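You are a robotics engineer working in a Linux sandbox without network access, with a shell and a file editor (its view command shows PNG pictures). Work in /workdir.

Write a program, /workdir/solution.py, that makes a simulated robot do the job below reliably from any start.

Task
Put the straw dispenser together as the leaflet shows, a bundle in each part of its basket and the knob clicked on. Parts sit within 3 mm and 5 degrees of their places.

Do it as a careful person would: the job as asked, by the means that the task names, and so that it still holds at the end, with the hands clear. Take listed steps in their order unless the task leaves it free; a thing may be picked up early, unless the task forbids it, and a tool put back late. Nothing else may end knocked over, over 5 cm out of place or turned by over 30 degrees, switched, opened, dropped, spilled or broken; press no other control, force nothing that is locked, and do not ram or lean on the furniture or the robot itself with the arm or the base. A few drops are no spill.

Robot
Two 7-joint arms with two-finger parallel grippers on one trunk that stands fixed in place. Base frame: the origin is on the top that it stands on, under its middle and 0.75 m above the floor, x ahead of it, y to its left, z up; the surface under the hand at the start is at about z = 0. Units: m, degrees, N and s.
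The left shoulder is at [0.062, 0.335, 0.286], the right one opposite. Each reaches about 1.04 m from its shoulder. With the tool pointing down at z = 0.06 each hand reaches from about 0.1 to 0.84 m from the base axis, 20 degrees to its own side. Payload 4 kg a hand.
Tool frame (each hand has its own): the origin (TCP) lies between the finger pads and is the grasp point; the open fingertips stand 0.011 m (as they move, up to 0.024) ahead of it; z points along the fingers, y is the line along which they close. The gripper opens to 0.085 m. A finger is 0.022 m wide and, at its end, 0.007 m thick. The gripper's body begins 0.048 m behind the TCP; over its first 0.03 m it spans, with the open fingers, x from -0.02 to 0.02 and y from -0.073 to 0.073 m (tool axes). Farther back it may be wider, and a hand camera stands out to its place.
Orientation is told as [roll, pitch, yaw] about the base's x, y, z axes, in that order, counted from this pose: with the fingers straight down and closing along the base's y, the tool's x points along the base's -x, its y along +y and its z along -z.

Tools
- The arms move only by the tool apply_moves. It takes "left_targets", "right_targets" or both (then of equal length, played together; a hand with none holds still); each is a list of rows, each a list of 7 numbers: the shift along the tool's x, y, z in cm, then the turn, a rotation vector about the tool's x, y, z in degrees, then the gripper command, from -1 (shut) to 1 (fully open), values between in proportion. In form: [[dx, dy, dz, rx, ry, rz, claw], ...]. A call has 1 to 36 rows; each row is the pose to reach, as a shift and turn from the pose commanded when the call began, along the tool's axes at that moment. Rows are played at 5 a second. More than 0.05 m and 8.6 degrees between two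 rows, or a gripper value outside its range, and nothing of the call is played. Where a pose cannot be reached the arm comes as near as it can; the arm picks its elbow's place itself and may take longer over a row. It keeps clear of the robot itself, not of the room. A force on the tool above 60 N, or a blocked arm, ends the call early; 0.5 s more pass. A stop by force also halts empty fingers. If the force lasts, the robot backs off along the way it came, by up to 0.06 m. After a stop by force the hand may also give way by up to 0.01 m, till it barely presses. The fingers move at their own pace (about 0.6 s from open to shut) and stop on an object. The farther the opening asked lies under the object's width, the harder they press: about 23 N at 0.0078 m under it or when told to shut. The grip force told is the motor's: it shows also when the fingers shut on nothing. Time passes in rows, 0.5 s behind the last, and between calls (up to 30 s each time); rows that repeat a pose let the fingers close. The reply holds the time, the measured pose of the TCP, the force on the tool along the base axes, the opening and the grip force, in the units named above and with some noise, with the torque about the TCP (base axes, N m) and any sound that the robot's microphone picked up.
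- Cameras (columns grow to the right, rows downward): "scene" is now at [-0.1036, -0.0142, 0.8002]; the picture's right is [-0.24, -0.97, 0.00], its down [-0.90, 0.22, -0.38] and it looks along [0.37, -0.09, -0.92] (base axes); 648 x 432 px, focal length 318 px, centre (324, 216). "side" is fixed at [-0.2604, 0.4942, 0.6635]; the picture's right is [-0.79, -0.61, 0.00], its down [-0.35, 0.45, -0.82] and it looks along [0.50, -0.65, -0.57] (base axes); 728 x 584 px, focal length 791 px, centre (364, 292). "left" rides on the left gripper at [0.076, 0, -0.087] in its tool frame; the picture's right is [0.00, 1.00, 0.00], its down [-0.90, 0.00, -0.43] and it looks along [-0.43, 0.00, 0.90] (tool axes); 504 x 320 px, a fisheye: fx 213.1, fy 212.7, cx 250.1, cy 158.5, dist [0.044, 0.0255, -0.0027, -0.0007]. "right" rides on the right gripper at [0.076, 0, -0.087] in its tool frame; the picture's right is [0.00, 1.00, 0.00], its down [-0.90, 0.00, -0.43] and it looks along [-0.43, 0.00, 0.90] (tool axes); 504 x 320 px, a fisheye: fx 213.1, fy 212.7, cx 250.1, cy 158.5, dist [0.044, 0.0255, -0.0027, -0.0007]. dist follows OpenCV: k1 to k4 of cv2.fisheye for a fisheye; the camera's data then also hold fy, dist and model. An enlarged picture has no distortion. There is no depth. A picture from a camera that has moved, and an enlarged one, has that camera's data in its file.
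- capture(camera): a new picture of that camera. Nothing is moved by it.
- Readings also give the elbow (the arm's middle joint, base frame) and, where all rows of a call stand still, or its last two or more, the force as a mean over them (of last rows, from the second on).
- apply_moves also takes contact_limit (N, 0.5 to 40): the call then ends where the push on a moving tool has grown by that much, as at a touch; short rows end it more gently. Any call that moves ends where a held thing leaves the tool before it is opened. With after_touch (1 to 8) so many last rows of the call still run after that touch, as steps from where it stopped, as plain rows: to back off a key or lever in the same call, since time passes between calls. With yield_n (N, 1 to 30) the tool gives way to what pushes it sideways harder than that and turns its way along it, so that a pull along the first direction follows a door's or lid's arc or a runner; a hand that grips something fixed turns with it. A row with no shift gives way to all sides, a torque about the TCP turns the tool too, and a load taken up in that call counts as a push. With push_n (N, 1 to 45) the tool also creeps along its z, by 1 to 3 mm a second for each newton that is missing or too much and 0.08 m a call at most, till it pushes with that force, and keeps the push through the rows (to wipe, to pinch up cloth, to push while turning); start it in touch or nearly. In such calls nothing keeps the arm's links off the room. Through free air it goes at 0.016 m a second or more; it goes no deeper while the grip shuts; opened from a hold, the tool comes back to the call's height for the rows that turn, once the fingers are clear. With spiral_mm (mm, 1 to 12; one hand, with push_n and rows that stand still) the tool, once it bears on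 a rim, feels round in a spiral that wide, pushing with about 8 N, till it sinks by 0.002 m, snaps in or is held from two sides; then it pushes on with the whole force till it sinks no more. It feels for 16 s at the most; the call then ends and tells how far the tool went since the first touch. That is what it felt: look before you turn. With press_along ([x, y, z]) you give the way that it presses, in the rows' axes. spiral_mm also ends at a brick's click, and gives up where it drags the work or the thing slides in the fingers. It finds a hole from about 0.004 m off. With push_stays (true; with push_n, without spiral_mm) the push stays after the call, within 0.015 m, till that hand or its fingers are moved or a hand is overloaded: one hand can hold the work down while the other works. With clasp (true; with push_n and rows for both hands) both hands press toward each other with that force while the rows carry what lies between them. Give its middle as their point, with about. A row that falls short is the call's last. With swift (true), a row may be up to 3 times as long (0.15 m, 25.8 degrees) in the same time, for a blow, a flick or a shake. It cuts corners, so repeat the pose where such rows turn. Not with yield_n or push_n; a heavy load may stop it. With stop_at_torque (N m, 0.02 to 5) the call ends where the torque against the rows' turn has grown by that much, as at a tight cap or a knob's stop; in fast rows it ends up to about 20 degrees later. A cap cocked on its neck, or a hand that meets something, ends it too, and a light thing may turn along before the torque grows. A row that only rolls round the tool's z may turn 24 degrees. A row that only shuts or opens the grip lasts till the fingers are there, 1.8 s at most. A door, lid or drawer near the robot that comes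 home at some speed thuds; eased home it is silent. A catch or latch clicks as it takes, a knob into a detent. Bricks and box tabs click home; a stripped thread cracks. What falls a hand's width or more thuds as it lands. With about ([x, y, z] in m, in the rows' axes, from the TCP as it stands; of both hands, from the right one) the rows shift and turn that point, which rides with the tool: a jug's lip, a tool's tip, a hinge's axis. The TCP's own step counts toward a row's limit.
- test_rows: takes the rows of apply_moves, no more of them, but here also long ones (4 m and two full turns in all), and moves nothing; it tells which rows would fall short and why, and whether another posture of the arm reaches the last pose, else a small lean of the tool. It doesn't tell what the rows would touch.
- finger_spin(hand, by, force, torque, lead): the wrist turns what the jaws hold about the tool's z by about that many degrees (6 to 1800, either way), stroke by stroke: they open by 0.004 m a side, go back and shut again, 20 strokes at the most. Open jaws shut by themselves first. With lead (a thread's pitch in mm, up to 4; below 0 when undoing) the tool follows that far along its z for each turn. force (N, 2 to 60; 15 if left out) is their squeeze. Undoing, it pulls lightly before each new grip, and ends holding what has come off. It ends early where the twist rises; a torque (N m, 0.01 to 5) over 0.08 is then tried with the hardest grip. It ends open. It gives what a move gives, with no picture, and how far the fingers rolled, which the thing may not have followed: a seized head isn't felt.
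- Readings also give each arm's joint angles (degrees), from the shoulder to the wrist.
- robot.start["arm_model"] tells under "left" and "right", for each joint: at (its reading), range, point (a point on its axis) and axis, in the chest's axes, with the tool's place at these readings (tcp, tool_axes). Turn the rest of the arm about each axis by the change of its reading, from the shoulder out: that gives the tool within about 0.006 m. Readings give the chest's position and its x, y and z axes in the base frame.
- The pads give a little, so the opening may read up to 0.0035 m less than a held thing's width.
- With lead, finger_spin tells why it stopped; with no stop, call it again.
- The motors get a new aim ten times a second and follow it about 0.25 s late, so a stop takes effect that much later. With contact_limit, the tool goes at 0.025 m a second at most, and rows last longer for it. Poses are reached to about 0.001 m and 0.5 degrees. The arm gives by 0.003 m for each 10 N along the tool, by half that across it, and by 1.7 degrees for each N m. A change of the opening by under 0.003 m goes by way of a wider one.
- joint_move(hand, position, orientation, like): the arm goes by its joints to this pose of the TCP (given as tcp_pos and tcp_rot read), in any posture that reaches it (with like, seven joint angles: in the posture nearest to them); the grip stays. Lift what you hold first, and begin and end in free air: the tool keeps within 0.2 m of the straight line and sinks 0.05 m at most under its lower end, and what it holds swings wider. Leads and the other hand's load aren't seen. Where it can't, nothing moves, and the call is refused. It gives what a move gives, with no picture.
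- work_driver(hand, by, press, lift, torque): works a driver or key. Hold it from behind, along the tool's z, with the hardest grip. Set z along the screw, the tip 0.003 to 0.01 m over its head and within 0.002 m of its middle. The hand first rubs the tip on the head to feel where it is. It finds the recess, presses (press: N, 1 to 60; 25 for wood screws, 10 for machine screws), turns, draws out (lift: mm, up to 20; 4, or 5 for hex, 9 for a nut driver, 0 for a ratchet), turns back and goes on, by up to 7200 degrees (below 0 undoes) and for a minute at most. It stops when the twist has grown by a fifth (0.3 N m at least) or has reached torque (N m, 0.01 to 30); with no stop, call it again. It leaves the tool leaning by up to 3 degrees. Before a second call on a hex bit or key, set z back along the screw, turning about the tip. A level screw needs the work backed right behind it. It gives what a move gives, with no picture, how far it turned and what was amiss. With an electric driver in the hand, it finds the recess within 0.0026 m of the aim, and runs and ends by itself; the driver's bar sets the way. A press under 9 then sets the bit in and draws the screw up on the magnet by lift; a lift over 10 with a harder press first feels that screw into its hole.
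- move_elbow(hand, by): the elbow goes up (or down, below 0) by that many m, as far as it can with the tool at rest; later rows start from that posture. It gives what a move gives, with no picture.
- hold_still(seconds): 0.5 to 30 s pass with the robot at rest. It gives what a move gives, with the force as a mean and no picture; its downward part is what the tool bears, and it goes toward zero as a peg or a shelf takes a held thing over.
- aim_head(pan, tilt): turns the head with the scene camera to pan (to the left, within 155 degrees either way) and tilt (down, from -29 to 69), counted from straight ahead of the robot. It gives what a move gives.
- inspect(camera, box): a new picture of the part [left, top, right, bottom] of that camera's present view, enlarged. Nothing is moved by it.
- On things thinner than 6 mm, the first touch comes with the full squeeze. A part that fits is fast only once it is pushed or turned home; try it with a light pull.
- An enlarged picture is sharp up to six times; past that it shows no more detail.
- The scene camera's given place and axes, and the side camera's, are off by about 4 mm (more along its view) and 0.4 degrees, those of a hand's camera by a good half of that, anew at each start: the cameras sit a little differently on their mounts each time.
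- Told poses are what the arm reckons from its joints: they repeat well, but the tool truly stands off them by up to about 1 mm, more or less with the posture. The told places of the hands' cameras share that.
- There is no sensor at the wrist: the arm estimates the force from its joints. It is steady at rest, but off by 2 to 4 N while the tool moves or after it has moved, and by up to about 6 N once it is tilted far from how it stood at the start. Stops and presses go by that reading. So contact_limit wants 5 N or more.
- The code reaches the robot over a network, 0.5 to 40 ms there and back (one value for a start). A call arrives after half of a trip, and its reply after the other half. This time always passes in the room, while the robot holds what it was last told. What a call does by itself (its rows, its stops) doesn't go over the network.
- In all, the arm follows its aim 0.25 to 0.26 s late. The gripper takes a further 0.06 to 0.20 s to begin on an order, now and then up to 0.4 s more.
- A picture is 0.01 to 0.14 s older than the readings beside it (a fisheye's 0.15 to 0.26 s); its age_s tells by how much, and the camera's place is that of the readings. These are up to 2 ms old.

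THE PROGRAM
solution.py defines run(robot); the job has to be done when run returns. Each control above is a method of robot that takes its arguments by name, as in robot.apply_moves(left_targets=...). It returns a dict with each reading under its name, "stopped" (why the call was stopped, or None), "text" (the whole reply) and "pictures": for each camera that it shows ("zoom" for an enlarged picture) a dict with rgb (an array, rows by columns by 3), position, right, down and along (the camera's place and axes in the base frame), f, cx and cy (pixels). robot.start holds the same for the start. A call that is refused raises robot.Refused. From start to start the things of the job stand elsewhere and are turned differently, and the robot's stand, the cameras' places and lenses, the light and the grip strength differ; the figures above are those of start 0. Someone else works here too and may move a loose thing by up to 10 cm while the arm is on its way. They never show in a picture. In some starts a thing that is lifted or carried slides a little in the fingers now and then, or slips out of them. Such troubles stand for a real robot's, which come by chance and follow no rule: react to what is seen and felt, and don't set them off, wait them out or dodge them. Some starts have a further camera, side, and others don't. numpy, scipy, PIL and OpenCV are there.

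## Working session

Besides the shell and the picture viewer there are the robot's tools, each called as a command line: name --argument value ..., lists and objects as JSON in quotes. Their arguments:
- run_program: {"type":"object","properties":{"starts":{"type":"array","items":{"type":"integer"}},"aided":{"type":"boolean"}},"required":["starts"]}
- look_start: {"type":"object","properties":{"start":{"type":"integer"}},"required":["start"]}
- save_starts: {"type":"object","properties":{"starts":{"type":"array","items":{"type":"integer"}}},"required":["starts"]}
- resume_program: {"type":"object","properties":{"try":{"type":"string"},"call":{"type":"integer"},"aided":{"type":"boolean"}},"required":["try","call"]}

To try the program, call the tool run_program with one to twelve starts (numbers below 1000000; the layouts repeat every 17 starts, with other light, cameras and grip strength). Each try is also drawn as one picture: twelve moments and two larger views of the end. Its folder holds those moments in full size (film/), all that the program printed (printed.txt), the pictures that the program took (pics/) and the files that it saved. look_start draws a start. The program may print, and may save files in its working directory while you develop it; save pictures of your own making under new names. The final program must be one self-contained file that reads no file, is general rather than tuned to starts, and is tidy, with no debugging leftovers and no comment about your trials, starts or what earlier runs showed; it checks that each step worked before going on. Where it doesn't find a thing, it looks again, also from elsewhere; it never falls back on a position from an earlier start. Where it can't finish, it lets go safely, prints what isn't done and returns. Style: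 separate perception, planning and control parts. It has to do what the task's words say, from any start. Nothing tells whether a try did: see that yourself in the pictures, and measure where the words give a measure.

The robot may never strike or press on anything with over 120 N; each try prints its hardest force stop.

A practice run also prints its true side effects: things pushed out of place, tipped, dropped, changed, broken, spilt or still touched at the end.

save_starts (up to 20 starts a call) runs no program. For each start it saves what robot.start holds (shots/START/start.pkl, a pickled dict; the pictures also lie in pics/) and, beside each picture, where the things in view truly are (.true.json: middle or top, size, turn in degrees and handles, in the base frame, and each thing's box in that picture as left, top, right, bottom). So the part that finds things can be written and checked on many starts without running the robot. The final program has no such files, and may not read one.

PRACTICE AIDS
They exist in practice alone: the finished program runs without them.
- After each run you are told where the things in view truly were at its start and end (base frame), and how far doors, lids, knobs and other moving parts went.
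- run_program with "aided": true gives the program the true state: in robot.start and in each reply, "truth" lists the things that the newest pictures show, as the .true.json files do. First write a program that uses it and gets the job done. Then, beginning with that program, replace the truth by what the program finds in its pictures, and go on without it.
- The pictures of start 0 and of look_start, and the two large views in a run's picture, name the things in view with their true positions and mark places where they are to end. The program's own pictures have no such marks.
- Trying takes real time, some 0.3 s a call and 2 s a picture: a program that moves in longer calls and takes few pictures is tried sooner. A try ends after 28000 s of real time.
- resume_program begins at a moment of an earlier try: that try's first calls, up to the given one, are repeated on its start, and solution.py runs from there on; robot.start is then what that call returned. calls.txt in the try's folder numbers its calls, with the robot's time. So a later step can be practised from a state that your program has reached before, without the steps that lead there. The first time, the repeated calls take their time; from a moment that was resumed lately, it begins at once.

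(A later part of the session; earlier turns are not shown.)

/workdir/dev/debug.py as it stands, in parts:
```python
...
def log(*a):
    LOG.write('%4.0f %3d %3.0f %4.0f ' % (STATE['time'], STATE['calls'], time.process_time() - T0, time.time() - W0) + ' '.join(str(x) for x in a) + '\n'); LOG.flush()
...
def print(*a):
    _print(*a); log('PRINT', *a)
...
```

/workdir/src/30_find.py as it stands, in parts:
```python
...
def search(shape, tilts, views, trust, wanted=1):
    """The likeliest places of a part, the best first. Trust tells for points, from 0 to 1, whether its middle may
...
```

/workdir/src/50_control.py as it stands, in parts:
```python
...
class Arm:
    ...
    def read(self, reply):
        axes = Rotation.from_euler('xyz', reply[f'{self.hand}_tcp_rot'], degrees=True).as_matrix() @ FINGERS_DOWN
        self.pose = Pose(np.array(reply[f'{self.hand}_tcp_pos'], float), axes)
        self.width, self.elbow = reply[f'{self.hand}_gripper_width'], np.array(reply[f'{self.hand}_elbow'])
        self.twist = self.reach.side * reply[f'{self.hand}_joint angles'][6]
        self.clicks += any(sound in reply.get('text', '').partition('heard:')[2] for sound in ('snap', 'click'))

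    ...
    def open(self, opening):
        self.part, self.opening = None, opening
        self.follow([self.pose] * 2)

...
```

```bash
cd /workdir; for s in 5 13; do echo == $s; grep -vE "elbow by|joint [lr]|apply [lr]|survey (foot|bundle|lid|knob)" runs/019_start$s/log.txt | sed -n '/INJECTED/,/CHECK basket True/p' | cut -c1-150 | head -48; done
```

```text
== 5
 126  65  26  208 INJECTED drop at [212.4 43.5 161.8]
 130  65  26  212 PRINT jar: the jar slipped out of the fingers.
 171  94  38  286 survey jar [186.7 -77.2 28.1] tilt 89.9 (err [0.7 -1.2 0.1] tilt 90) 0.44
 171  94  38  286 survey basket [304.2 -105.5 74.8] tilt 0.3 (err [1.2 -0.5 -1.2] tilt 0) 0.57
 194 103  38  309 pin jar [186.0 -76.6 28.3] tilt 90.0 (err [-0.0 -0.6 0.3] tilt 90) 0.63 2
 200 109  39  320 pin jar [186.1 -76.8 28.0] tilt 89.8 (err [0.1 -0.8 -0.0] tilt 90) 0.60 4
 200 110  48  348 plan jar left staged tilt 30 twist -9 slant 60 cost 0.28 to [124.7 -210.0 82.7]
 222 116  48  366 pick jar [186.2 -76.8 28.1] tilt 89.8 (err [0.2 -0.8 0.1] tilt 90) 0.56 moved [0.1 -0.0 -0.0]
 230 122  48  377 grip jar 55.5
 239 126  49  394 ELBOW off left [139.5 85.7 -102.4] [0.3999, 0.091, 0.354]
 242 128  49  399 held jar [118.9 -208.9 94.6] tilt 0.5 (err [-1.1 0.1 0.6] tilt 1) 0.54 moved [0.6 0.3 1.1] 0.0
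 255 139  49  421 pin jar [120.4 -211.1 59.0] tilt 0.0 (err [-0.6 -0.1 -0.0] tilt 0) 0.68 2
 255 140  50  423 plan jar left direct tilt 0 twist -114 slant 0 cost 0.00 to [262.1 -242.2 119.4]
 259 143  50  427 sight_dispenser foot [260.3 -241.7 11.6] tilt 0.0 (err [-0.7 -0.7 0.6] tilt 0) 0.76 moved [0.0 -0.0 0.6]
 270 149  50  440 pick jar [121.1 -210.4 59.0] tilt 0.0 (err [0.1 0.6 0.0] tilt 0) 0.59 moved [0.7 0.8 0.0]
 278 155  50  449 grip jar 56.0
 280 157  50  453 held jar [120.1 -209.5 117.8] tilt 0.1 (err [0.1 0.5 -1.2] tilt 0) 0.59 moved [-0.4 -0.6 1.0] 0.0
 283 160  51  459 dispenser_is_there foot [260.8 -240.7 10.8] tilt 0.0 (err [-0.2 0.3 -0.2] tilt 0) 0.58 moved [0.5 1.0 -0.2]
 283 161  51  460 held jar [261.0 -242.1 101.7] tilt 0.1 (err [0.0 -0.1 -0.3] tilt 0) 0.58 moved [0.0 0.2 -0.6] 0.0
 295 173  51  479 pin jar [260.6 -241.4 66.8] tilt 0.0 (err [-0.4 0.6 -0.2] tilt 0) 0.58 2
 297 176  51  482 sight_dispenser rim [260.1 -241.4 124.7] tilt 0.0 (err [-0.9 0.6 57.7] tilt 0) 0.79 moved [-0.0 -0.1 -0.3]
 297 176  51  482 CHECK jar True
 301 182  52  489 pin basket [303.2 -104.7 75.5] tilt 0.0 (err [0.2 0.3 -0.5] tilt 0) 0.78 2
 301 183  52  490 plan basket left direct tilt 0 twist 89 slant 0 cost 0.00 to [260.1 -241.4 159.9]
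 311 188  52  501 pick basket [302.3 -105.4 76.0] tilt 0.0 (err [-0.7 -0.4 0.0] tilt 0) 0.68 moved [-0.9 -0.7 0.0]
 319 194  52  509 grip basket 6.0
 321 196  52  514 held basket [302.9 -104.2 135.7] tilt 0.1 (err [-1.1 -0.2 -0.3] tilt 0) 0.69 moved [-0.2 0.2 0.7] 0.0
 323 199  52  520 INJECTED drop at [302.3 -105.2 319.2]
 326 199  52  522 PRINT basket: the basket slipped out of the fingers.
 365 226  57  590 survey jar [262.2 -242.4 67.0] tilt 0.0 (err [1.2 -0.4 0.0] tilt 0) 0.39
 365 226  57  590 survey basket [303.7 -114.9 74.9] tilt 0.4 (err [0.7 -0.9 -1.1] tilt 0) 0.59
 383 235  58  611 pin basket [260.5 -240.0 84.7] tilt 0.0 (err [-42.5 -126.0 8.7] tilt 0) 0.32 2
 383 235  58  611 CHECK basket False
 387 241  59  618 pin basket [260.9 -239.7 88.7] tilt 0.0 (err [-42.1 -125.7 12.7] tilt 0) 0.36 2
 387 241  59  619 PRINT basket: it is not where it was seen.
 437 271  68  694 survey jar [261.1 -241.3 67.0] tilt 0.0 (err [0.1 0.7 0.0] tilt 0) 0.36
 437 271  68  694 survey basket [301.4 -113.8 75.9] tilt 2.6 (err [-1.6 0.2 -0.1] tilt 0) 0.50
 461 279  69  723 pin basket [265.5 -236.5 65.8] tilt 174.8 (err [-37.5 -122.5 -10.2] tilt 0) 0.38 2
 461 279  69  723 CHECK basket False
 464 285  69  731 pin basket [263.4 -238.0 55.3] tilt 176.0 (err [-39.6 -124.0 -20.7] tilt 0) 0.32 2
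 464 285  69  731 PRINT basket: it is not where it was seen.
 501 312  74  789 survey jar [261.7 -242.2 67.0] tilt 0.0 (err [0.7 -0.2 0.0] tilt 0) 0.48
 501 312  74  789 survey basket [303.2 -115.0 73.8] tilt 0.7 (err [0.2 -1.0 -2.2] tilt 0) 0.48
 520 321  75  813 pin basket [259.9 -240.6 81.7] tilt 0.0 (err [-43.1 -126.6 5.7] tilt 0) 0.33 2
 520 321  75  813 CHECK basket False
 524 327  75  820 pin basket [260.6 -239.5 85.6] tilt 0.0 (err [-42.4 -125.5 9.6] tilt 0) 0.35 2
 524 327  75  820 PRINT basket: it is not where it was seen.
 563 353  81  879 survey jar [262.1 -242.5 67.0] tilt 0.0 (err [1.1 -0.5 0.0] tilt 0) 0.39
== 13
 121  69  19  199 INJECTED drop at [375.2 -206.5 170.8]
 125  69  19  201 PRINT jar: the jar slipped out of the fingers.
 170  99  73  339 survey jar [453.6 359.3 29.7] tilt 95.1 (err [77.6 565.3 -37.3] tilt 0) 0.28
 170  99  73  339 survey basket [170.5 84.3 73.1] tilt 0.7 (err [-0.5 0.3 -2.9] tilt 0) 0.54
 204 105  74  377 pin jar [375.2 -207.4 68.3] tilt 0.0 (err [-0.8 -1.4 1.3] tilt 0) 0.53 2
 206 108  74  381 sight_dispenser rim [375.0 -207.2 126.2] tilt 0.0 (err [-1.0 -1.2 59.2] tilt 0) 0.74 moved [-0.1 0.1 1.2]
 206 108  74  381 CHECK jar True
 212 114  74  390 pin basket [170.6 83.1 75.6] tilt 0.0 (err [-0.4 -0.9 -0.4] tilt 0) 0.80 2
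 212 115  75  391 plan basket right direct tilt 0 twist 75 slant 0 cost 0.00 to [375.0 -207.2 159.9]
 217 119  75  397 pick basket [170.5 83.3 76.0] tilt 0.0 (err [-0.5 -0.7 0.0] tilt 0) 0.71 moved [-0.1 0.2 0.0]
 226 125  75  407 grip basket 5.9
 228 127  75  411 held basket [169.6 82.9 136.2] tilt 0.1 (err [-0.4 -0.1 0.2] tilt 0) 0.69 moved [-0.4 0.2 0.0] 0.0
 231 130  75  420 INJECTED drop at [357.8 -180.5 318.5]
 235 130  75  422 PRINT basket: the basket slipped out of the fingers.
 270 156  80  482 survey jar [375.4 -207.7 67.0] tilt 0.0 (err [-0.6 -1.7 0.0] tilt 0) 0.32
 270 156  80  482 survey basket [315.7 -128.5 73.5] tilt 0.6 (err [-0.3 -0.5 -2.5] tilt 0) 0.52
 279 162  80  496 pin basket [377.2 -204.3 69.4] tilt 174.1 (err [61.2 -76.3 -6.6] tilt 0) 0.37 2
 279 162  80  496 CHECK basket False
 294 171  81  521 pin basket [377.4 -206.8 54.9] tilt 177.8 (err [61.4 -78.8 -21.1] tilt 0) 0.28 2
 294 171  81  521 PRINT basket: it is not where it was seen.
 343 200  86  592 survey jar [374.7 -206.8 67.0] tilt 0.0 (err [-1.3 -0.8 0.0] tilt 0) 0.33
 343 200  86  592 survey basket [314.3 -128.0 74.9] tilt 1.9 (err [-1.7 0.0 -1.1] tilt 0) 0.50
 354 206  87  605 pin basket [366.2 -206.2 72.3] tilt 169.7 (err [50.2 -78.2 -3.7] tilt 0) 0.33 2
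 354 206  87  605 CHECK basket False
 372 216  87  629 pin basket [373.2 -199.1 71.8] tilt 6.1 (err [57.2 -71.1 -4.2] tilt 0) 0.27 2
 372 216  87  629 PRINT basket: it is not where it was seen.
 408 242 102  697 survey jar [376.1 -207.5 67.0] tilt 0.0 (err [0.1 -1.5 0.0] tilt 0) 0.39
 408 242 102  697 survey basket [316.4 -128.7 72.8] tilt 0.8 (err [0.4 -0.7 -3.2] tilt 0) 0.42
 426 248 102  719 pin basket [369.1 -209.5 99.8] tilt 169.2 (err [53.1 -81.5 23.8] tilt 0) 0.38 2
 426 248 102  719 CHECK basket False
 430 254 102  726 pin basket [376.9 -209.8 90.8] tilt 2.4 (err [60.9 -81.8 14.8] tilt 0) 0.31 2
 430 254 103  726 PRINT basket: it is not where it was seen.
 472 281 108  788 survey jar [375.4 -207.8 67.0] tilt 0.0 (err [-0.6 -1.8 0.0] tilt 0) 0.33
 472 281 108  788 survey basket [315.7 -128.3 74.5] tilt 0.4 (err [-0.3 -0.3 -1.5] tilt 0) 0.53
 482 287 108  802 pin basket [375.8 -207.9 87.7] tilt 0.0 (err [59.8 -79.9 11.7] tilt 0) 0.33 2
 484 290 109  805 sight_dispenser rim [376.3 -207.1 124.6] tilt 0.0 (err [0.3 -1.1 57.6] tilt 0) 0.74 moved [-0.1 -0.1 -0.4]
 484 290 109  805 dividers 0 -0.02 [76.0]
 484 290 109  806 CHECK basket True
 590 359 116  955 INJECTED drop at [355.9 160.5 300.2]
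 594 359 116  957 PRINT bundle 2: the bundle 2 slipped out of the fingers.
 637 387 122 1034 survey jar [375.4 -207.8 67.0] tilt 0.0 (err [-0.6 -1.8 0.0] tilt 0) 0.31
 637 387 122 1034 survey basket [375.4 -207.8 88.0] tilt 0.0 (err [59.4 -79.8 12.0] tilt 0) 0.07
 645 390 122 1045 sight_dispenser rim [375.7 -207.2 125.6] tilt 0.0 (err [-0.3 -1.2 58.6] tilt 0) 0.77 moved [-0.1 -0.1 0.6]
 645 390 122 1045 dividers 34 0.16 [76.0]
 645 390 122 1045 ends [5.5 0.2 -2.7] 0.54
 645 390 122 1046 CHECK bundle 2 False
 650 396 123 1058 pin bundle [356.7 159.9 58.3] tilt 0.0 (err [-1.3 -0.1 -0.7] tilt 0) 0.49 2
 650 397 125 1063 plan bundle 2 right direct tilt 0 twist 14 slant 0 cost 0.00 to [387.4 -212.9 152.4]
```

```bash
cd /workdir && for r in 016_start20 016_start31 016_start34; do echo == $r; grep -B3 "slipped" runs/$r/log.txt | cut -c1-170; grep -n -i -B1 "thud\|left the\|slip" runs/$r/calls.txt | head -8 | cut -c1-250; done; echo; for s in 4; do grep -vE "elbow by|joint [lr]|apply [lr]|survey (bundle|lid|knob)" runs/019_start$s/log.txt | sed -n '/CHECK jar True/,/CHECK basket True/p' | cut -c1-150 | head -42; done
```

```text
== 016_start20
 319 175  55  596     apply l [377.3 261.4 122.3] F [0.9, 0.1, 3.3] w 34.4 q [-12, 22, -31, 123, 18, 39, 59] 
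 323 179  55  603 grip bundle 2 16.4
 329 182  55  614     apply l [398.9 -111.7 257.8] F [1.7, -0.3, -0.4] w 0.0 q [33, 42, -41, 63, 26, 83, 50] heard: thud stopped in row 17 (left hand): the held thing lef
 329 182  55  614 PRINT bundle 2: the bundle 2 slipped out of the fingers.
== 016_start31
 288 166  50  524 ends [-0.9 -0.9 -2.8] 0.47
 288 167  50  526 held bundle [354.0 -87.4 125.2] tilt 0.2 (err [0.0 -0.4 -0.8] tilt 1) 0.57 moved [-0.5 -0.4 0.6] 0.0
 292 169  51  532     apply l [340.1 -163.6 298.7] F [-0.9, -1.5, -0.2] w 0.0 q [49, 40, -26, 54, 16, 89, -8] heard: thud stopped in row 14 (left hand): the held thing le
 292 169  51  532 PRINT bundle 2: the bundle 2 slipped out of the fingers.
--
 370 213  60  676 grip bundle 2 13.1
 375 217  60  687 sight_dispenser rim [320.8 -157.8 126.3] tilt 0.0 (err [3.8 -3.8 59.3] tilt 0) 0.10 moved [0.1 0.2 1.3]
 377 220  61  692     apply l [321.5 -41.5 200.1] F [0.4, -0.2, -2.1] w 0.0 q [47, 26, -12, 94, 6, 61, -16] heard: thud stopped in row 5 (left hand): the held thing left 
 377 220  61  692 PRINT bundle 2: the bundle 2 slipped out of the fingers.
== 016_start34
 565 333  92  974     apply r [256.5 31.5 38.5] F [1.9, -0.2, 3.2] w 42.1 q [32, 52, -41, 98, 28, 56, -53] 
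 569 337  92  979 grip knob 23.7
 573 340  92  985     apply r [254.2 -140.1 161.3] F [1.0, 1.7, 0.6] w 0.0 q [3, 17, -48, 125, 15, 49, -47] stopped in row 8 (right hand): the held thing left the tool; t
 573 340  92  985 PRINT knob: the knob slipped out of the fingers.

 244 148  44  415 CHECK jar True
 261 158  44  437 pin basket [295.0 127.8 81.6] tilt 0.0 (err [-1.0 1.8 -2.4] tilt 0) 0.78 2
 261 159  45  437 plan basket right direct tilt 0 twist 78 slant 0 cost 0.00 to [276.2 -185.6 159.9]
 265 162  45  442 sight_dispenser rim [276.5 -183.7 123.5] tilt 0.0 (err [-0.5 1.3 56.5] tilt 0) 0.77 moved [-0.1 -0.4 -1.5]
 270 166  45  448 pick basket [295.6 127.6 84.0] tilt 0.0 (err [-0.4 1.6 -0.0] tilt 0) 0.70 moved [0.5 -0.2 0.0]
 277 170  45  456 grip basket 6.0
 278 172  45  460 held basket [295.6 127.6 143.9] tilt 0.0 (err [-0.4 0.6 -0.1] tilt 0) 0.68 moved [-0.3 -0.2 0.5] 0.0
 283 176  45  470 INJECTED drop at [277.7 -184.1 306.4]
 286 176  45  472 PRINT basket: the basket slipped out of the fingers.
 325 204  97  590 survey foot [276.4 -183.6 11.0] tilt 0.0 (err [0.4 1.4 0.0] tilt 0) 0.37
 325 204  97  590 survey jar [276.4 -183.6 67.0] tilt 0.0 (err [0.4 1.4 0.0] tilt 0) 0.28
 325 204  97  590 survey basket [350.2 108.6 21.4] tilt 99.8 (err [56.2 299.6 -168.6] tilt 16) 0.24
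 360 210  97  629 pin basket [272.0 -192.5 83.5] tilt 168.1 (err [63.0 118.5 7.5] tilt 0) 0.41 2
 360 210  97  629 CHECK basket False
 375 220  98  655 pin basket [279.4 -184.0 73.7] tilt 0.0 (err [70.4 128.0 -2.3] tilt 0) 0.26 2
 375 220  98  655 PRINT basket: it is not where it was seen.
 430 253 107  745 survey foot [276.2 -184.9 11.0] tilt 0.0 (err [0.2 0.1 0.0] tilt 0) 0.50
 430 253 107  745 survey jar [276.2 -184.9 67.0] tilt 0.0 (err [1080.2 887.1 789.0] tilt 90) 0.13
 430 253 107  745 survey basket [209.0 -309.2 74.9] tilt 1.3 (err [0.0 2.8 -1.1] tilt 0) 0.50
 444 259 108  764 pin basket [277.7 -182.5 89.2] tilt 0.0 (err [68.7 129.5 13.2] tilt 0) 0.31 2
 446 262 108  768 sight_dispenser rim [279.7 -182.9 123.6] tilt 0.0 (err [1083.7 889.1 845.6] tilt 90) 0.28 moved [-0.2 -0.7 -1.4]
 451 275 109  781 sight_dispenser rim [280.2 -182.5 123.6] tilt 0.0 (err [1084.2 889.5 845.6] tilt 90) 0.27 moved [-0.1 -0.6 -1.4]
 456 288 110  794 sight_dispenser rim [280.2 -181.9 124.3] tilt 0.0 (err [1084.2 890.1 846.3] tilt 90) 0.27 moved [0.7 -0.3 -0.7]
 458 298 111  803 PRINT basket: the dispenser is not to be seen from close by.
 508 328 119  882 survey foot [276.2 -184.9 11.0] tilt 0.0 (err [0.2 0.1 0.0] tilt 0) 0.51
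 508 328 119  882 survey jar [276.2 -184.9 67.0] tilt 0.0 (err [1080.2 887.1 789.0] tilt 90) 0.14
 508 328 119  882 survey basket [276.2 -184.9 88.0] tilt 0.0 (err [67.2 127.1 12.0] tilt 0) 0.13
 522 335 119  899 pin basket [277.1 -184.0 87.8] tilt 0.0 (err [68.1 128.0 11.8] tilt 0) 0.32 2
 524 338 120  902 sight_dispenser rim [277.8 -185.2 123.5] tilt 0.0 (err [1081.8 886.8 845.5] tilt 90) 0.26 moved [0.2 -0.2 -1.5]
 529 351 121  914 sight_dispenser rim [278.1 -184.6 124.8] tilt 0.0 (err [1082.1 887.4 846.8] tilt 90) 0.28 moved [0.1 -0.0 -0.2]
 535 364 121  927 sight_dispenser rim [279.1 -185.5 125.9] tilt 0.0 (err [1083.1 886.5 847.9] tilt 90) 0.25 moved [0.8 0.3 0.9]
 537 374 122  936 PRINT basket: the dispenser is not to be seen from close by.
 591 407 131 1014 survey foot [276.5 -184.9 11.0] tilt 0.0 (err [0.5 0.1 0.0] tilt 0) 0.48
 591 407 131 1014 survey jar [276.5 -184.9 67.0] tilt 0.0 (err [1080.5 887.1 789.0] tilt 90) 0.13
 591 407 131 1014 survey basket [276.5 -184.9 88.0] tilt 0.0 (err [67.5 127.1 12.0] tilt 0) 0.12
 605 413 132 1030 pin basket [276.4 -182.8 89.2] tilt 0.0 (err [67.4 129.2 13.2] tilt 0) 0.30 2
 607 416 132 1034 sight_dispenser rim [280.3 -182.4 123.6] tilt 0.0 (err [1084.3 889.6 845.6] tilt 90) 0.28 moved [-0.1 -0.4 -1.4]
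 612 429 133 1051 sight_dispenser rim [278.2 -179.6 125.1] tilt 0.0 (err [1082.2 892.4 847.1] tilt 90) 0.29 moved [-0.1 0.0 0.1]
 617 442 134 1068 sight_dispenser rim [278.9 -179.1 124.4] tilt 0.0 (err [1082.9 892.9 846.4] tilt 90) 0.31 moved [-0.2 -0.5 -0.6]
 617 442 134 1068 dividers 106 -0.06 [61.0]
 617 442 134 1068 CHECK basket True
```

```bash
cd /workdir && for s in 9 10; do echo == $s; grep -vE "elbow by|joint [lr]|survey (foot|basket|bundle|lid|knob)" runs/019_start$s/log.txt | sed -n '/INJECTED/,$p' | cut -c1-170 | head -44; done
```

```text
== 9
 132  68  77  288 INJECTED drop at [291.6 111.8 179.7]
 136  68  77  290 PRINT jar: the jar slipped out of the fingers.
 180  98  92  361 survey jar [264.5 -3.8 33.3] tilt 95.1 (err [-0.5 1.2 0.3] tilt 95) 0.47
 201 105  93  391 pin jar [306.0 -119.7 85.1] tilt 179.2 (err [41.0 -114.7 52.1] tilt 95) 0.43 2
 201 105  93  391 CHECK jar False
 216 114  93  410 pin jar [306.1 -122.5 86.3] tilt 179.6 (err [41.1 -117.5 53.3] tilt 95) 0.43 2
 216 115 109  440 plan jar left staged tilt 60 twist 30 slant 120 cost 0.00 to [168.3 -180.0 32.7]
 243 118 109  452     apply l [252.2 -137.1 110.8] F [2.8, 0.6, 0.1] w 74.4 q [80, 62, -30, 86, 72, 96, 25] 
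 245 119 109  454     apply l [251.1 -137.3 95.0] F [2.1, 2.8, -0.1] w 74.4 q [80, 63, -30, 85, 72, 96, 25] 
 246 121 109  456 pick jar [304.0 -120.0 81.1] tilt 179.6 (err [39.0 -115.0 48.1] tilt 95) 0.10 moved [-2.0 2.5 -2.3]
 246 121 109  456 PRINT jar: it has been moved.
 302 152 125  538 survey jar [264.4 -4.3 30.8] tilt 95.6 (err [-0.6 0.7 -2.2] tilt 95) 0.41
 321 158 125  559 pin jar [306.6 -115.7 80.8] tilt 177.7 (err [41.6 -110.7 47.8] tilt 95) 0.37 2
 321 158 125  559 CHECK jar False
 338 167 125  577 pin jar [306.3 -121.1 81.9] tilt 178.4 (err [41.3 -116.1 48.9] tilt 95) 0.35 2
 360 170 140  612 plan jar right staged tilt 62 twist -15 slant 120 cost 0.00 to [168.3 180.0 32.7]
 379 176 140  628     apply r [289.3 -67.2 112.9] F [-1.1, 1.3, 0.5] w 73.6 q [62, 60, -22, 86, 40, 101, 8] 
 381 177 140  630     apply r [287.4 -65.6 94.5] F [-1.9, 1.4, 3.1] w 74.0 q [62, 61, -22, 86, 40, 99, 7] stopped in row 6 (right hand): touch; the commanded pose now lie
 381 177 140  630 PRINT jar: the hand met something on the way down.
 425 206 152  694 survey jar [262.8 -4.9 32.2] tilt 94.2 (err [-0.2 0.1 -0.8] tilt 95) 0.46
 442 212 153  710 pin jar [308.5 -118.9 78.7] tilt 178.6 (err [45.5 -113.9 45.7] tilt 95) 0.37 2
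 442 212 153  710 CHECK jar False
 457 221 153  726 pin jar [306.6 -120.2 84.7] tilt 179.3 (err [43.6 -115.2 51.7] tilt 95) 0.38 2
 457 222 170  759 plan jar left staged tilt 45 twist 137 slant 135 cost 0.00 to [292.8 76.8 43.3]
 477 223 170  762 ELBOW off left [109.4 146.7 -76.8] [0.3989, 0.343, 0.5349]
 482 225 170  767     apply l [341.2 -84.7 150.4] F [-1.9, 2.1, 3.4] w 74.4 q [21, 44, -16, 92, -38, 61, 126] 
 482 227 170  769 pick jar [306.9 -118.6 80.3] tilt 179.3 (err [43.9 -113.6 47.3] tilt 95) 0.37 moved [0.3 1.6 -1.3]
 487 229 170  772     apply l [312.1 -112.8 107.9] F [-0.7, 1.1, 3.5] w 74.4 q [25, 48, -17, 96, -42, 53, 129] 
 492 233 170  777 PRINT jar: the fingers did not close on the jar.
 534 262 182  836 survey jar [262.6 -4.2 33.1] tilt 94.8 (err [-0.4 0.8 0.1] tilt 95) 0.44
 549 268 183  850 pin jar [305.9 -120.1 86.3] tilt 178.9 (err [42.9 -115.1 53.3] tilt 95) 0.46 2
 549 268 183  850 CHECK jar False
 564 277 183  867 pin jar [305.7 -124.0 86.3] tilt 179.9 (err [42.7 -119.0 53.3] tilt 95) 0.42 2
 564 278 200  896 plan jar left staged tilt 60 twist -21 slant 120 cost 0.04 to [150.8 -180.0 37.0]
 593 282 200  909     apply l [335.6 -71.2 112.6] F [-1.4, 1.7, 2.2] w 74.4 q [5, 54, -27, 107, -56, 48, -34] 
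 594 284 200  912 pick jar [305.7 -120.1 77.5] tilt 179.9 (err [42.7 -115.1 44.5] tilt 95) 0.08 moved [-0.1 3.9 -5.8]
 594 284 200  912 PRINT jar: it has been moved.
 648 317 216  981 survey jar [262.5 -4.8 30.7] tilt 95.3 (err [-0.5 0.2 -2.3] tilt 95) 0.39
 667 323 216 1001 pin jar [307.6 -116.9 86.4] tilt 178.7 (err [44.6 -111.9 53.4] tilt 95) 0.45 2
 667 323 216 1001 CHECK jar False
 684 332 217 1024 pin jar [306.1 -120.1 84.9] tilt 177.6 (err [43.1 -115.1 51.9] tilt 95) 0.38 2
 708 335 234 1064 plan jar right staged tilt 62 twist -10 slant 120 cost 0.00 to [168.3 180.0 32.7]
 734 343 234 1098     apply r [265.3 -81.4 110.8] F [-3.3, 2.5, 0.5] w 74.4 q [69, 56, -30, 107, 54, 93, 1] 
 736 344 234 1100     apply r [264.7 -80.4 91.0] F [-0.9, 1.4, 1.8] w 74.4 q [69, 59, -30, 107, 55, 93, -1] 
== 10
 129  70  26  237 INJECTED drop at [268.1 -146.3 172.1]
 133  70  26  240 PRINT jar: the jar slipped out of the fingers.
 178 100  42  340 survey jar [350.3 -195.7 28.4] tilt 89.7 (err [-0.7 1.3 0.4] tilt 90) 0.49
 198 106  42  364 pin jar [232.5 -94.6 77.1] tilt 178.8 (err [-118.5 102.4 49.1] tilt 90) 0.37 2
 198 106  42  364 CHECK jar False
 215 116  43  391 pin jar [231.9 -97.5 79.2] tilt 1.7 (err [-119.1 99.5 51.2] tilt 90) 0.29 2
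 215 116  43  391 PRINT jar: it is not where it was seen.
 267 147  53  468 survey jar [351.0 -196.3 27.1] tilt 88.6 (err [-0.0 0.7 -0.9] tilt 90) 0.42
 282 153  54  483 pin jar [232.0 -95.2 75.8] tilt 177.9 (err [-119.0 101.8 47.8] tilt 90) 0.38 2
 282 153  54  483 CHECK jar False
 295 162  54  498 pin jar [232.5 -94.8 80.1] tilt 178.9 (err [-118.5 102.2 52.1] tilt 90) 0.29 2
 295 162  54  498 PRINT jar: it is not where it was seen.
 334 190  72  567 survey jar [350.9 -196.2 27.5] tilt 90.1 (err [-0.1 0.8 -0.5] tilt 90) 0.54
 355 196  72  588 pin jar [234.1 -94.4 77.4] tilt 178.5 (err [-116.9 102.6 49.4] tilt 90) 0.32 2
 355 196  72  588 CHECK jar False
 372 206  73  605 pin jar [234.1 -95.0 79.0] tilt 176.8 (err [-116.9 102.0 51.0] tilt 90) 0.33 2
 372 207  95  648 plan jar left staged tilt 58 twist 28 slant 120 cost 0.11 to [351.7 -180.0 32.7]
 407 211  95  660     apply l [182.7 -114.2 129.7] F [-2.6, -0.6, 2.5] w 74.2 q [90, 58, -23, 82, 57, 97, 22] 
 408 213  95  662 pick jar [234.8 -93.5 77.8] tilt 176.8 (err [-116.2 103.5 49.8] tilt 90) 0.09 moved [0.7 1.5 1.8]
 408 213  95  662 PRINT jar: it has been moved.
 454 242 106  734 survey jar [350.5 -195.8 27.9] tilt 89.9 (err [-0.5 1.2 -0.1] tilt 90) 0.44
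 470 248 107  749 pin jar [232.2 -93.2 85.9] tilt 179.7 (err [-118.8 103.8 57.9] tilt 90) 0.45 2
 470 248 107  749 CHECK jar False
 486 258 107  767 pin jar [232.2 -94.4 87.4] tilt 179.1 (err [-118.8 102.6 59.4] tilt 90) 0.39 2
 519 261 133  821 plan jar right staged tilt 60 twist 12 slant 120 cost 0.00 to [153.3 180.0 32.7]
 529 264 133  831     apply r [281.3 -121.8 111.1] F [0.7, -1.3, 1.6] w 74.2 q [-3, 53, -19, 104, -24, 74, -28] 
 530 266 133  833 pick jar [235.4 -93.8 80.0] tilt 179.1 (err [-115.6 103.2 52.0] tilt 90) 0.11 moved [3.3 0.5 -4.4]
 530 266 133  833 PRINT jar: it has been moved.
 582 298 147  906 survey jar [351.0 -196.5 27.3] tilt 89.2 (err [-0.0 0.5 -0.7] tilt 90) 0.42
 599 304 148  922 pin jar [233.1 -94.9 80.9] tilt 178.6 (err [-117.9 102.1 52.9] tilt 90) 0.40 2
 599 304 148  922 CHECK jar False
 617 313 148  939 pin jar [233.2 -95.7 87.2] tilt 179.7 (err [-117.8 101.3 59.2] tilt 90) 0.34 2
 617 314 171  980 plan jar left staged tilt 60 twist -27 slant 120 cost 0.03 to [123.3 -150.0 32.7]
 652 317 171  991     apply l [282.1 -67.5 111.0] F [2.1, -0.7, 3.7] w 74.2 q [19, 57, -18, 90, -38, 72, -39] 
 653 319 171  994 pick jar [235.4 -93.8 79.2] tilt 179.7 (err [-115.6 103.2 51.2] tilt 90) 0.13 moved [2.2 1.9 -5.0]
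 653 319 171  994 PRINT jar: it has been moved.
 691 348 184 1063 survey jar [351.0 -196.3 27.5] tilt 90.2 (err [0.0 0.7 -0.5] tilt 90) 0.53
 709 354 185 1087 pin jar [232.5 -93.8 77.5] tilt 179.4 (err [-118.5 103.2 49.5] tilt 90) 0.37 2
 709 354 185 1087 CHECK jar False
 723 363 185 1107 pin jar [233.9 -96.1 86.7] tilt 179.1 (err [-117.1 100.9 58.7] tilt 90) 0.36 2
 723 364 210 1158 plan jar left staged tilt 60 twist 156 slant 120 cost 0.00 to [311.7 -180.0 32.7]
 752 365 210 1163 ELBOW off left [117.9 174.5 -117.4] [0.444, 0.352, 0.4559]
 759 367 210 1170     apply l [282.2 -67.6 111.3] F [1.7, 0.2, 2.6] w 74.2 q [22, 57, -14, 90, -41, 74, 144] 
 760 368 210 1172     apply l [283.1 -67.4 95.6] F [1.9, -1.3, 3.4] w 74.2 q [22, 58, -14, 90, -41, 72, 145] 
```

```bash
cd /workdir && cat > tmp/t19.py <<'E'
import re,glob,numpy as np,collections
R=collections.defaultdict(list)
for f in sorted(glob.glob('/workdir/runs/01[5-9]*/log.txt')+glob.glob('/workdir/runs/0[2-9]*/log.txt')):
    L=open(f).read().split('\n')
    for i,l in enumerate(L):
        m=re.search(r' (pin|pick|held|survey|sight_dispenser) (\w+) \[(.*?)\] tilt (\S+) \(err \[(.*?)\] tilt (\S+)\) (\S+)',l)
        if not m: continue
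        e=np.array(m[5].split(),float)
        if m[2]=='rim': e[2]-=58
        ok=np.linalg.norm(e)<6 and (abs(float(m[4])-float(m[6]))<12 or m[2]=='bundle')
        kind=m[1]
        if kind=='pin' and any('CHECK' in x for x in L[i+1:i+4]): kind='check'
        R[kind,m[2],ok].append(float(m[7]))
for k in sorted(R):
    v=np.sort(R[k]); print(k,len(v),('low',v[:5],'med',np.median(v)) if k[2] else ('high',v[::-1][:7]))
E
python3 tmp/t19.py; grep -vE "elbow by|joint [lr]|apply [lr]|survey (foot|jar|basket|bundle)" runs/019_start2/log.txt | sed -n '/CHECK bundle 3 True/,$p' | cut -c1-150 | grep -v "held\|dispenser_is\|sight" | head -40
```

```text
('check', 'basket', np.False_) 9 ('high', array([0.41, 0.38, 0.38, 0.37, 0.33, 0.33, 0.33]))
('check', 'basket', True) 12 ('low', array([0.55, 0.65, 0.66, 0.68, 0.68]), 'med', np.float64(0.69))
('check', 'jar', np.False_) 15 ('high', array([0.46, 0.46, 0.45, 0.45, 0.43, 0.4 , 0.38]))
('check', 'jar', True) 15 ('low', array([0.4 , 0.44, 0.45, 0.45, 0.5 ]), 'med', np.float64(0.51))
('check', 'knob', np.False_) 1 ('high', array([0.23]))
('check', 'knob', True) 9 ('low', array([0.64, 0.79, 0.8 , 0.81, 0.81]), 'med', np.float64(0.81))
('check', 'lid', True) 10 ('low', array([0.62, 0.63, 0.7 , 0.72, 0.72]), 'med', np.float64(0.725))
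('held', 'basket', True) 30 ('low', array([0.65, 0.66, 0.67, 0.67, 0.68]), 'med', np.float64(0.71))
('held', 'bundle', np.False_) 10 ('high', array([0.64, 0.6 , 0.6 , 0.51, 0.51, 0.51, 0.5 ]))
('held', 'bundle', True) 88 ('low', array([0.37, 0.39, 0.39, 0.52, 0.53]), 'med', np.float64(0.63))
('held', 'jar', True) 52 ('low', array([0.37, 0.39, 0.42, 0.43, 0.43]), 'med', np.float64(0.48))
('held', 'knob', True) 28 ('low', array([0.56, 0.59, 0.61, 0.61, 0.63]), 'med', np.float64(0.675))
('held', 'lid', True) 21 ('low', array([0.53, 0.56, 0.59, 0.59, 0.59]), 'med', np.float64(0.66))
('pick', 'basket', True) 15 ('low', array([0.59, 0.63, 0.67, 0.67, 0.68]), 'med', np.float64(0.69))
('pick', 'bundle', True) 60 ('low', array([0.36, 0.42, 0.43, 0.46, 0.46]), 'med', np.float64(0.515))
('pick', 'jar', np.False_) 9 ('high', array([0.37, 0.32, 0.29, 0.15, 0.13, 0.11, 0.1 ]))
('pick', 'jar', True) 39 ('low', array([0.38, 0.38, 0.4 , 0.42, 0.42]), 'med', np.float64(0.51))
('pick', 'knob', True) 18 ('low', array([0.29, 0.57, 0.59, 0.59, 0.59]), 'med', np.float64(0.725))
('pick', 'lid', True) 12 ('low', array([0.55, 0.71, 0.72, 0.72, 0.73]), 'med', np.float64(0.73))
('pin', 'basket', np.False_) 12 ('high', array([0.36, 0.35, 0.32, 0.32, 0.31, 0.31, 0.3 ]))
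('pin', 'basket', True) 15 ('low', array([0.62, 0.65, 0.7 , 0.75, 0.75]), 'med', np.float64(0.76))
('pin', 'bundle', np.False_) 4 ('high', array([0.3 , 0.24, 0.21, 0.  ]))
('pin', 'bundle', True) 64 ('low', array([0.34, 0.4 , 0.42, 0.44, 0.45]), 'med', np.float64(0.5))
('pin', 'jar', np.False_) 13 ('high', array([0.43, 0.42, 0.39, 0.39, 0.38, 0.38, 0.36]))
('pin', 'jar', True) 64 ('low', array([0.42, 0.44, 0.45, 0.45, 0.45]), 'med', np.float64(0.525))
('pin', 'knob', np.False_) 9 ('high', array([0.37, 0.36, 0.35, 0.34, 0.29, 0.29, 0.24]))
('pin', 'knob', True) 30 ('low', array([0.23, 0.33, 0.35, 0.37, 0.4 ]), 'med', np.float64(0.56))
('pin', 'lid', True) 12 ('low', array([0.52, 0.73, 0.75, 0.76, 0.76]), 'med', np.float64(0.765))
('sight_dispenser', 'foot', True) 19 ('low', array([0.67, 0.7 , 0.71, 0.71, 0.72]), 'med', np.float64(0.72))
('sight_dispenser', 'lid', True) 17 ('low', array([0.67, 0.71, 0.71, 0.71, 0.73]), 'med', np.float64(0.76))
('sight_dispenser', 'rim', np.False_) 36 ('high', array([0.31, 0.3 , 0.3 , 0.29, 0.28, 0.28, 0.28]))
('sight_dispenser', 'rim', True) 152 ('low', array([0.09, 0.09, 0.1 , 0.13, 0.17]), 'med', np.float64(0.76))
('survey', 'basket', np.False_) 28 ('high', array([0.46, 0.31, 0.28, 0.27, 0.24, 0.16, 0.15]))
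('survey', 'basket', True) 78 ('low', array([0.16, 0.16, 0.16, 0.17, 0.18]), 'med', np.float64(0.5))
('survey', 'bundle', np.False_) 3 ('high', array([0.34, 0.23, 0.2 ]))
('survey', 'bundle', True) 220 ('low', array([0.24, 0.25, 0.25, 0.26, 0.27]), 'med', np.float64(0.38))
('survey', 'foot', np.False_) 2 ('high', array([0.32, 0.26]))
('survey', 'foot', True) 104 ('low', array([0.29, 0.31, 0.32, 0.32, 0.33]), 'med', np.float64(0.46))
('survey', 'jar', np.False_) 10 ('high', array([0.28, 0.16, 0.16, 0.14, 0.13, 0.13, 0.13]))
('survey', 'jar', True) 96 ('low', array([0.22, 0.23, 0.24, 0.25, 0.25]), 'med', np.float64(0.36))
('survey', 'knob', np.False_) 20 ('high', array([0.39, 0.39, 0.37, 0.36, 0.36, 0.35, 0.33]))
('survey', 'knob', True) 86 ('low', array([0.26, 0.31, 0.34, 0.39, 0.4 ]), 'med', np.float64(0.53))
('survey', 'lid', np.False_) 1 ('high', array([0.22]))
('survey', 'lid', True) 105 ('low', array([0.23, 0.24, 0.28, 0.29, 0.34]), 'med', np.float64(0.57))
 879 499 168 1432 CHECK bundle 3 True
 898 509 169 1462 pin lid [77.7 209.8 11.6] tilt 0.0 (err [0.7 -0.2 0.6] tilt 0) 0.76 2
 898 510 170 1465 plan lid right direct tilt 0 twist 133 slant 0 cost 0.23 to [191.8 -181.1 146.9]
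 919 519 171 1493 pick lid [77.3 209.5 10.8] tilt 0.0 (err [0.3 -0.5 -0.1] tilt 0) 0.71 moved [-0.4 -0.3 0.0]
 927 525 171 1505 grip lid 56.0
 936 531 172 1525 INJECTED drop at [193.2 -180.8 336.7]
 939 531 172 1527 PRINT lid: the lid slipped out of the fingers.
 977 558 184 1607 survey lid [327.0 327.9 8.1] tilt 171.2 (err [135.0 508.9 -122.9] tilt 0) 0.22
 977 558 184 1607 survey knob [404.6 108.7 14.6] tilt 81.4 (err [77.6 -234.3 2.6] tilt 0) 0.26
1004 566 185 1649 pin lid [191.8 -181.3 131.3] tilt 0.0 (err [-0.2 -0.3 0.3] tilt 0) 0.76 2
1006 569 185 1653 CHECK lid True
1012 575 186 1666 pin knob [405.8 113.3 14.8] tilt 87.1 (err [78.8 -229.7 2.8] tilt 0) 0.23 2
1012 575 186 1666 PRINT knob: it is not where it was seen.
1063 606 190 1759 survey lid [192.5 -181.6 130.8] tilt 0.0 (err [0.5 -0.6 -0.2] tilt 0) 0.55
1063 606 190 1759 survey knob [326.9 344.3 9.8] tilt 3.5 (err [-0.1 1.3 -2.2] tilt 0) 0.53
1078 614 191 1786 pin knob [326.2 343.7 10.1] tilt 0.0 (err [-0.8 0.7 -1.9] tilt 0) 0.70 2
1084 617 192 1797 plan knob right direct tilt 15 twist -9 slant 15 cost 0.10 to [195.3 -186.5 183.9]
1107 628 193 1830 pick knob [326.8 343.8 11.4] tilt 0.0 (err [-0.2 0.8 -0.6] tilt 0) 0.79 moved [0.6 0.1 0.1]
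1116 633 193 1842 grip knob 23.6
1125 639 193 1865 INJECTED drop at [194.8 -186.7 241.8]
1128 639 193 1867 PRINT knob: the knob slipped out of the fingers.
1166 666 198 1941 survey lid [193.0 -182.2 130.8] tilt 0.0 (err [1.0 -1.2 -0.2] tilt 0) 0.40
1166 666 198 1941 survey knob [404.3 93.0 14.7] tilt 80.5 (err [212.3 274.0 -150.3] tilt 0) 0.26
1184 675 199 1970 pin knob [191.4 -181.0 164.0] tilt 0.0 (err [-0.6 0.0 -1.0] tilt 0) 0.81 2
1184 675 199 1970 CHECK knob True
1184 675 199 1970 PRINT The dispenser is together.
1191 677 199 1980 END {'apply_moves': (378, 1202), 'joint_move': (32, 224), 'aim_head': (1, 2), 'hold_still': (8, 11), 'capture': (8, 9), 'inspect': (
```

```bash
cd /workdir && grep -n -i "snap\|click" runs/019_start2/calls.txt runs/019_start2/log.txt | cut -c1-260; sed -n '640,646p' runs/019_start2/calls.txt | cut -c1-200; grep -h "heard" runs/01[5689]*/log.txt | grep -o "heard: [a-z, ]*" | cut -d' ' -f1-3 | sort | uniq -c; grep -h -B1 "heard: snap" runs/01[5689]*/log.txt | grep apply | cut -c1-130; cat src/40_plan.py | sed -n '12,13p'; grep -E "ELBOW|FORCE" runs/019*/log.txt | wc -l;  grep -E "FORCE" runs/019*/log.txt | head -5
```

```text
640 1117.9 s test_rows
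641 1121.3 s apply_moves
642 1124.6 s apply_moves
643 1126.2 s apply_moves
644 1128.0 s apply_moves
645 1129.8 s apply_moves
646 1132.0 s joint_move
      8 heard: snap stopped
      5 heard: thud
      3 heard: thud stopped
      1 heard: thud, thud
 509 299  63  782     apply l [239.7 -273.0 179.6] F [-0.5, 0.7, 2.6] w 23.5 q [55, 61, -58, 51, 48, 88, 54] heard: snap stopped i
 647 387  85 1036     apply l [289.8 -215.8 180.7] F [-0.6, 0.6, 0.4] w 23.5 q [41, 62, -73, 62, 58, 89, 51] heard: snap stopped i
 444 280  67  818     apply r [185.7 -121.1 181.9] F [-2.4, -2.6, 0.1] w 24.0 q [50, 1, 11, 135, -21, 46, -69] heard: snap stopped
 514 302  76  924     apply r [207.6 -279.6 182.6] F [0.3, -1.3, 1.9] w 23.9 q [-67, -29, -96, 133, -2, 59, 65] heard: snap stoppe
 588 363  89 1055     apply r [226.5 -81.2 162.4] F [3.4, 1.9, 0.9] w 23.6 q [-23, 87, -59, 102, -7, 74, -58] heard: snap stopped 
 701 419 103 1144     apply l [328.1 -203.5 162.4] F [1.3, 0.9, 3.3] w 23.7 q [-9, 108, -84, 107, 17, 7, -88] heard: snap stopped 
 627 380  48 1157     apply l [360.0 -164.9 162.1] F [-1.3, 0.0, 5.8] w 23.2 q [18, 65, -17, 120, 63, -78, -169] heard: snap stopp
 646 430  67 1102     apply r [318.2 -155.5 179.8] F [-0.6, -0.5, 1.3] w 24.0 q [13, 12, -24, 121, 7, 48, -11] heard: snap stopped
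BUNDLE_RING = 0.013
PAD_HALF = 0.011
7
```

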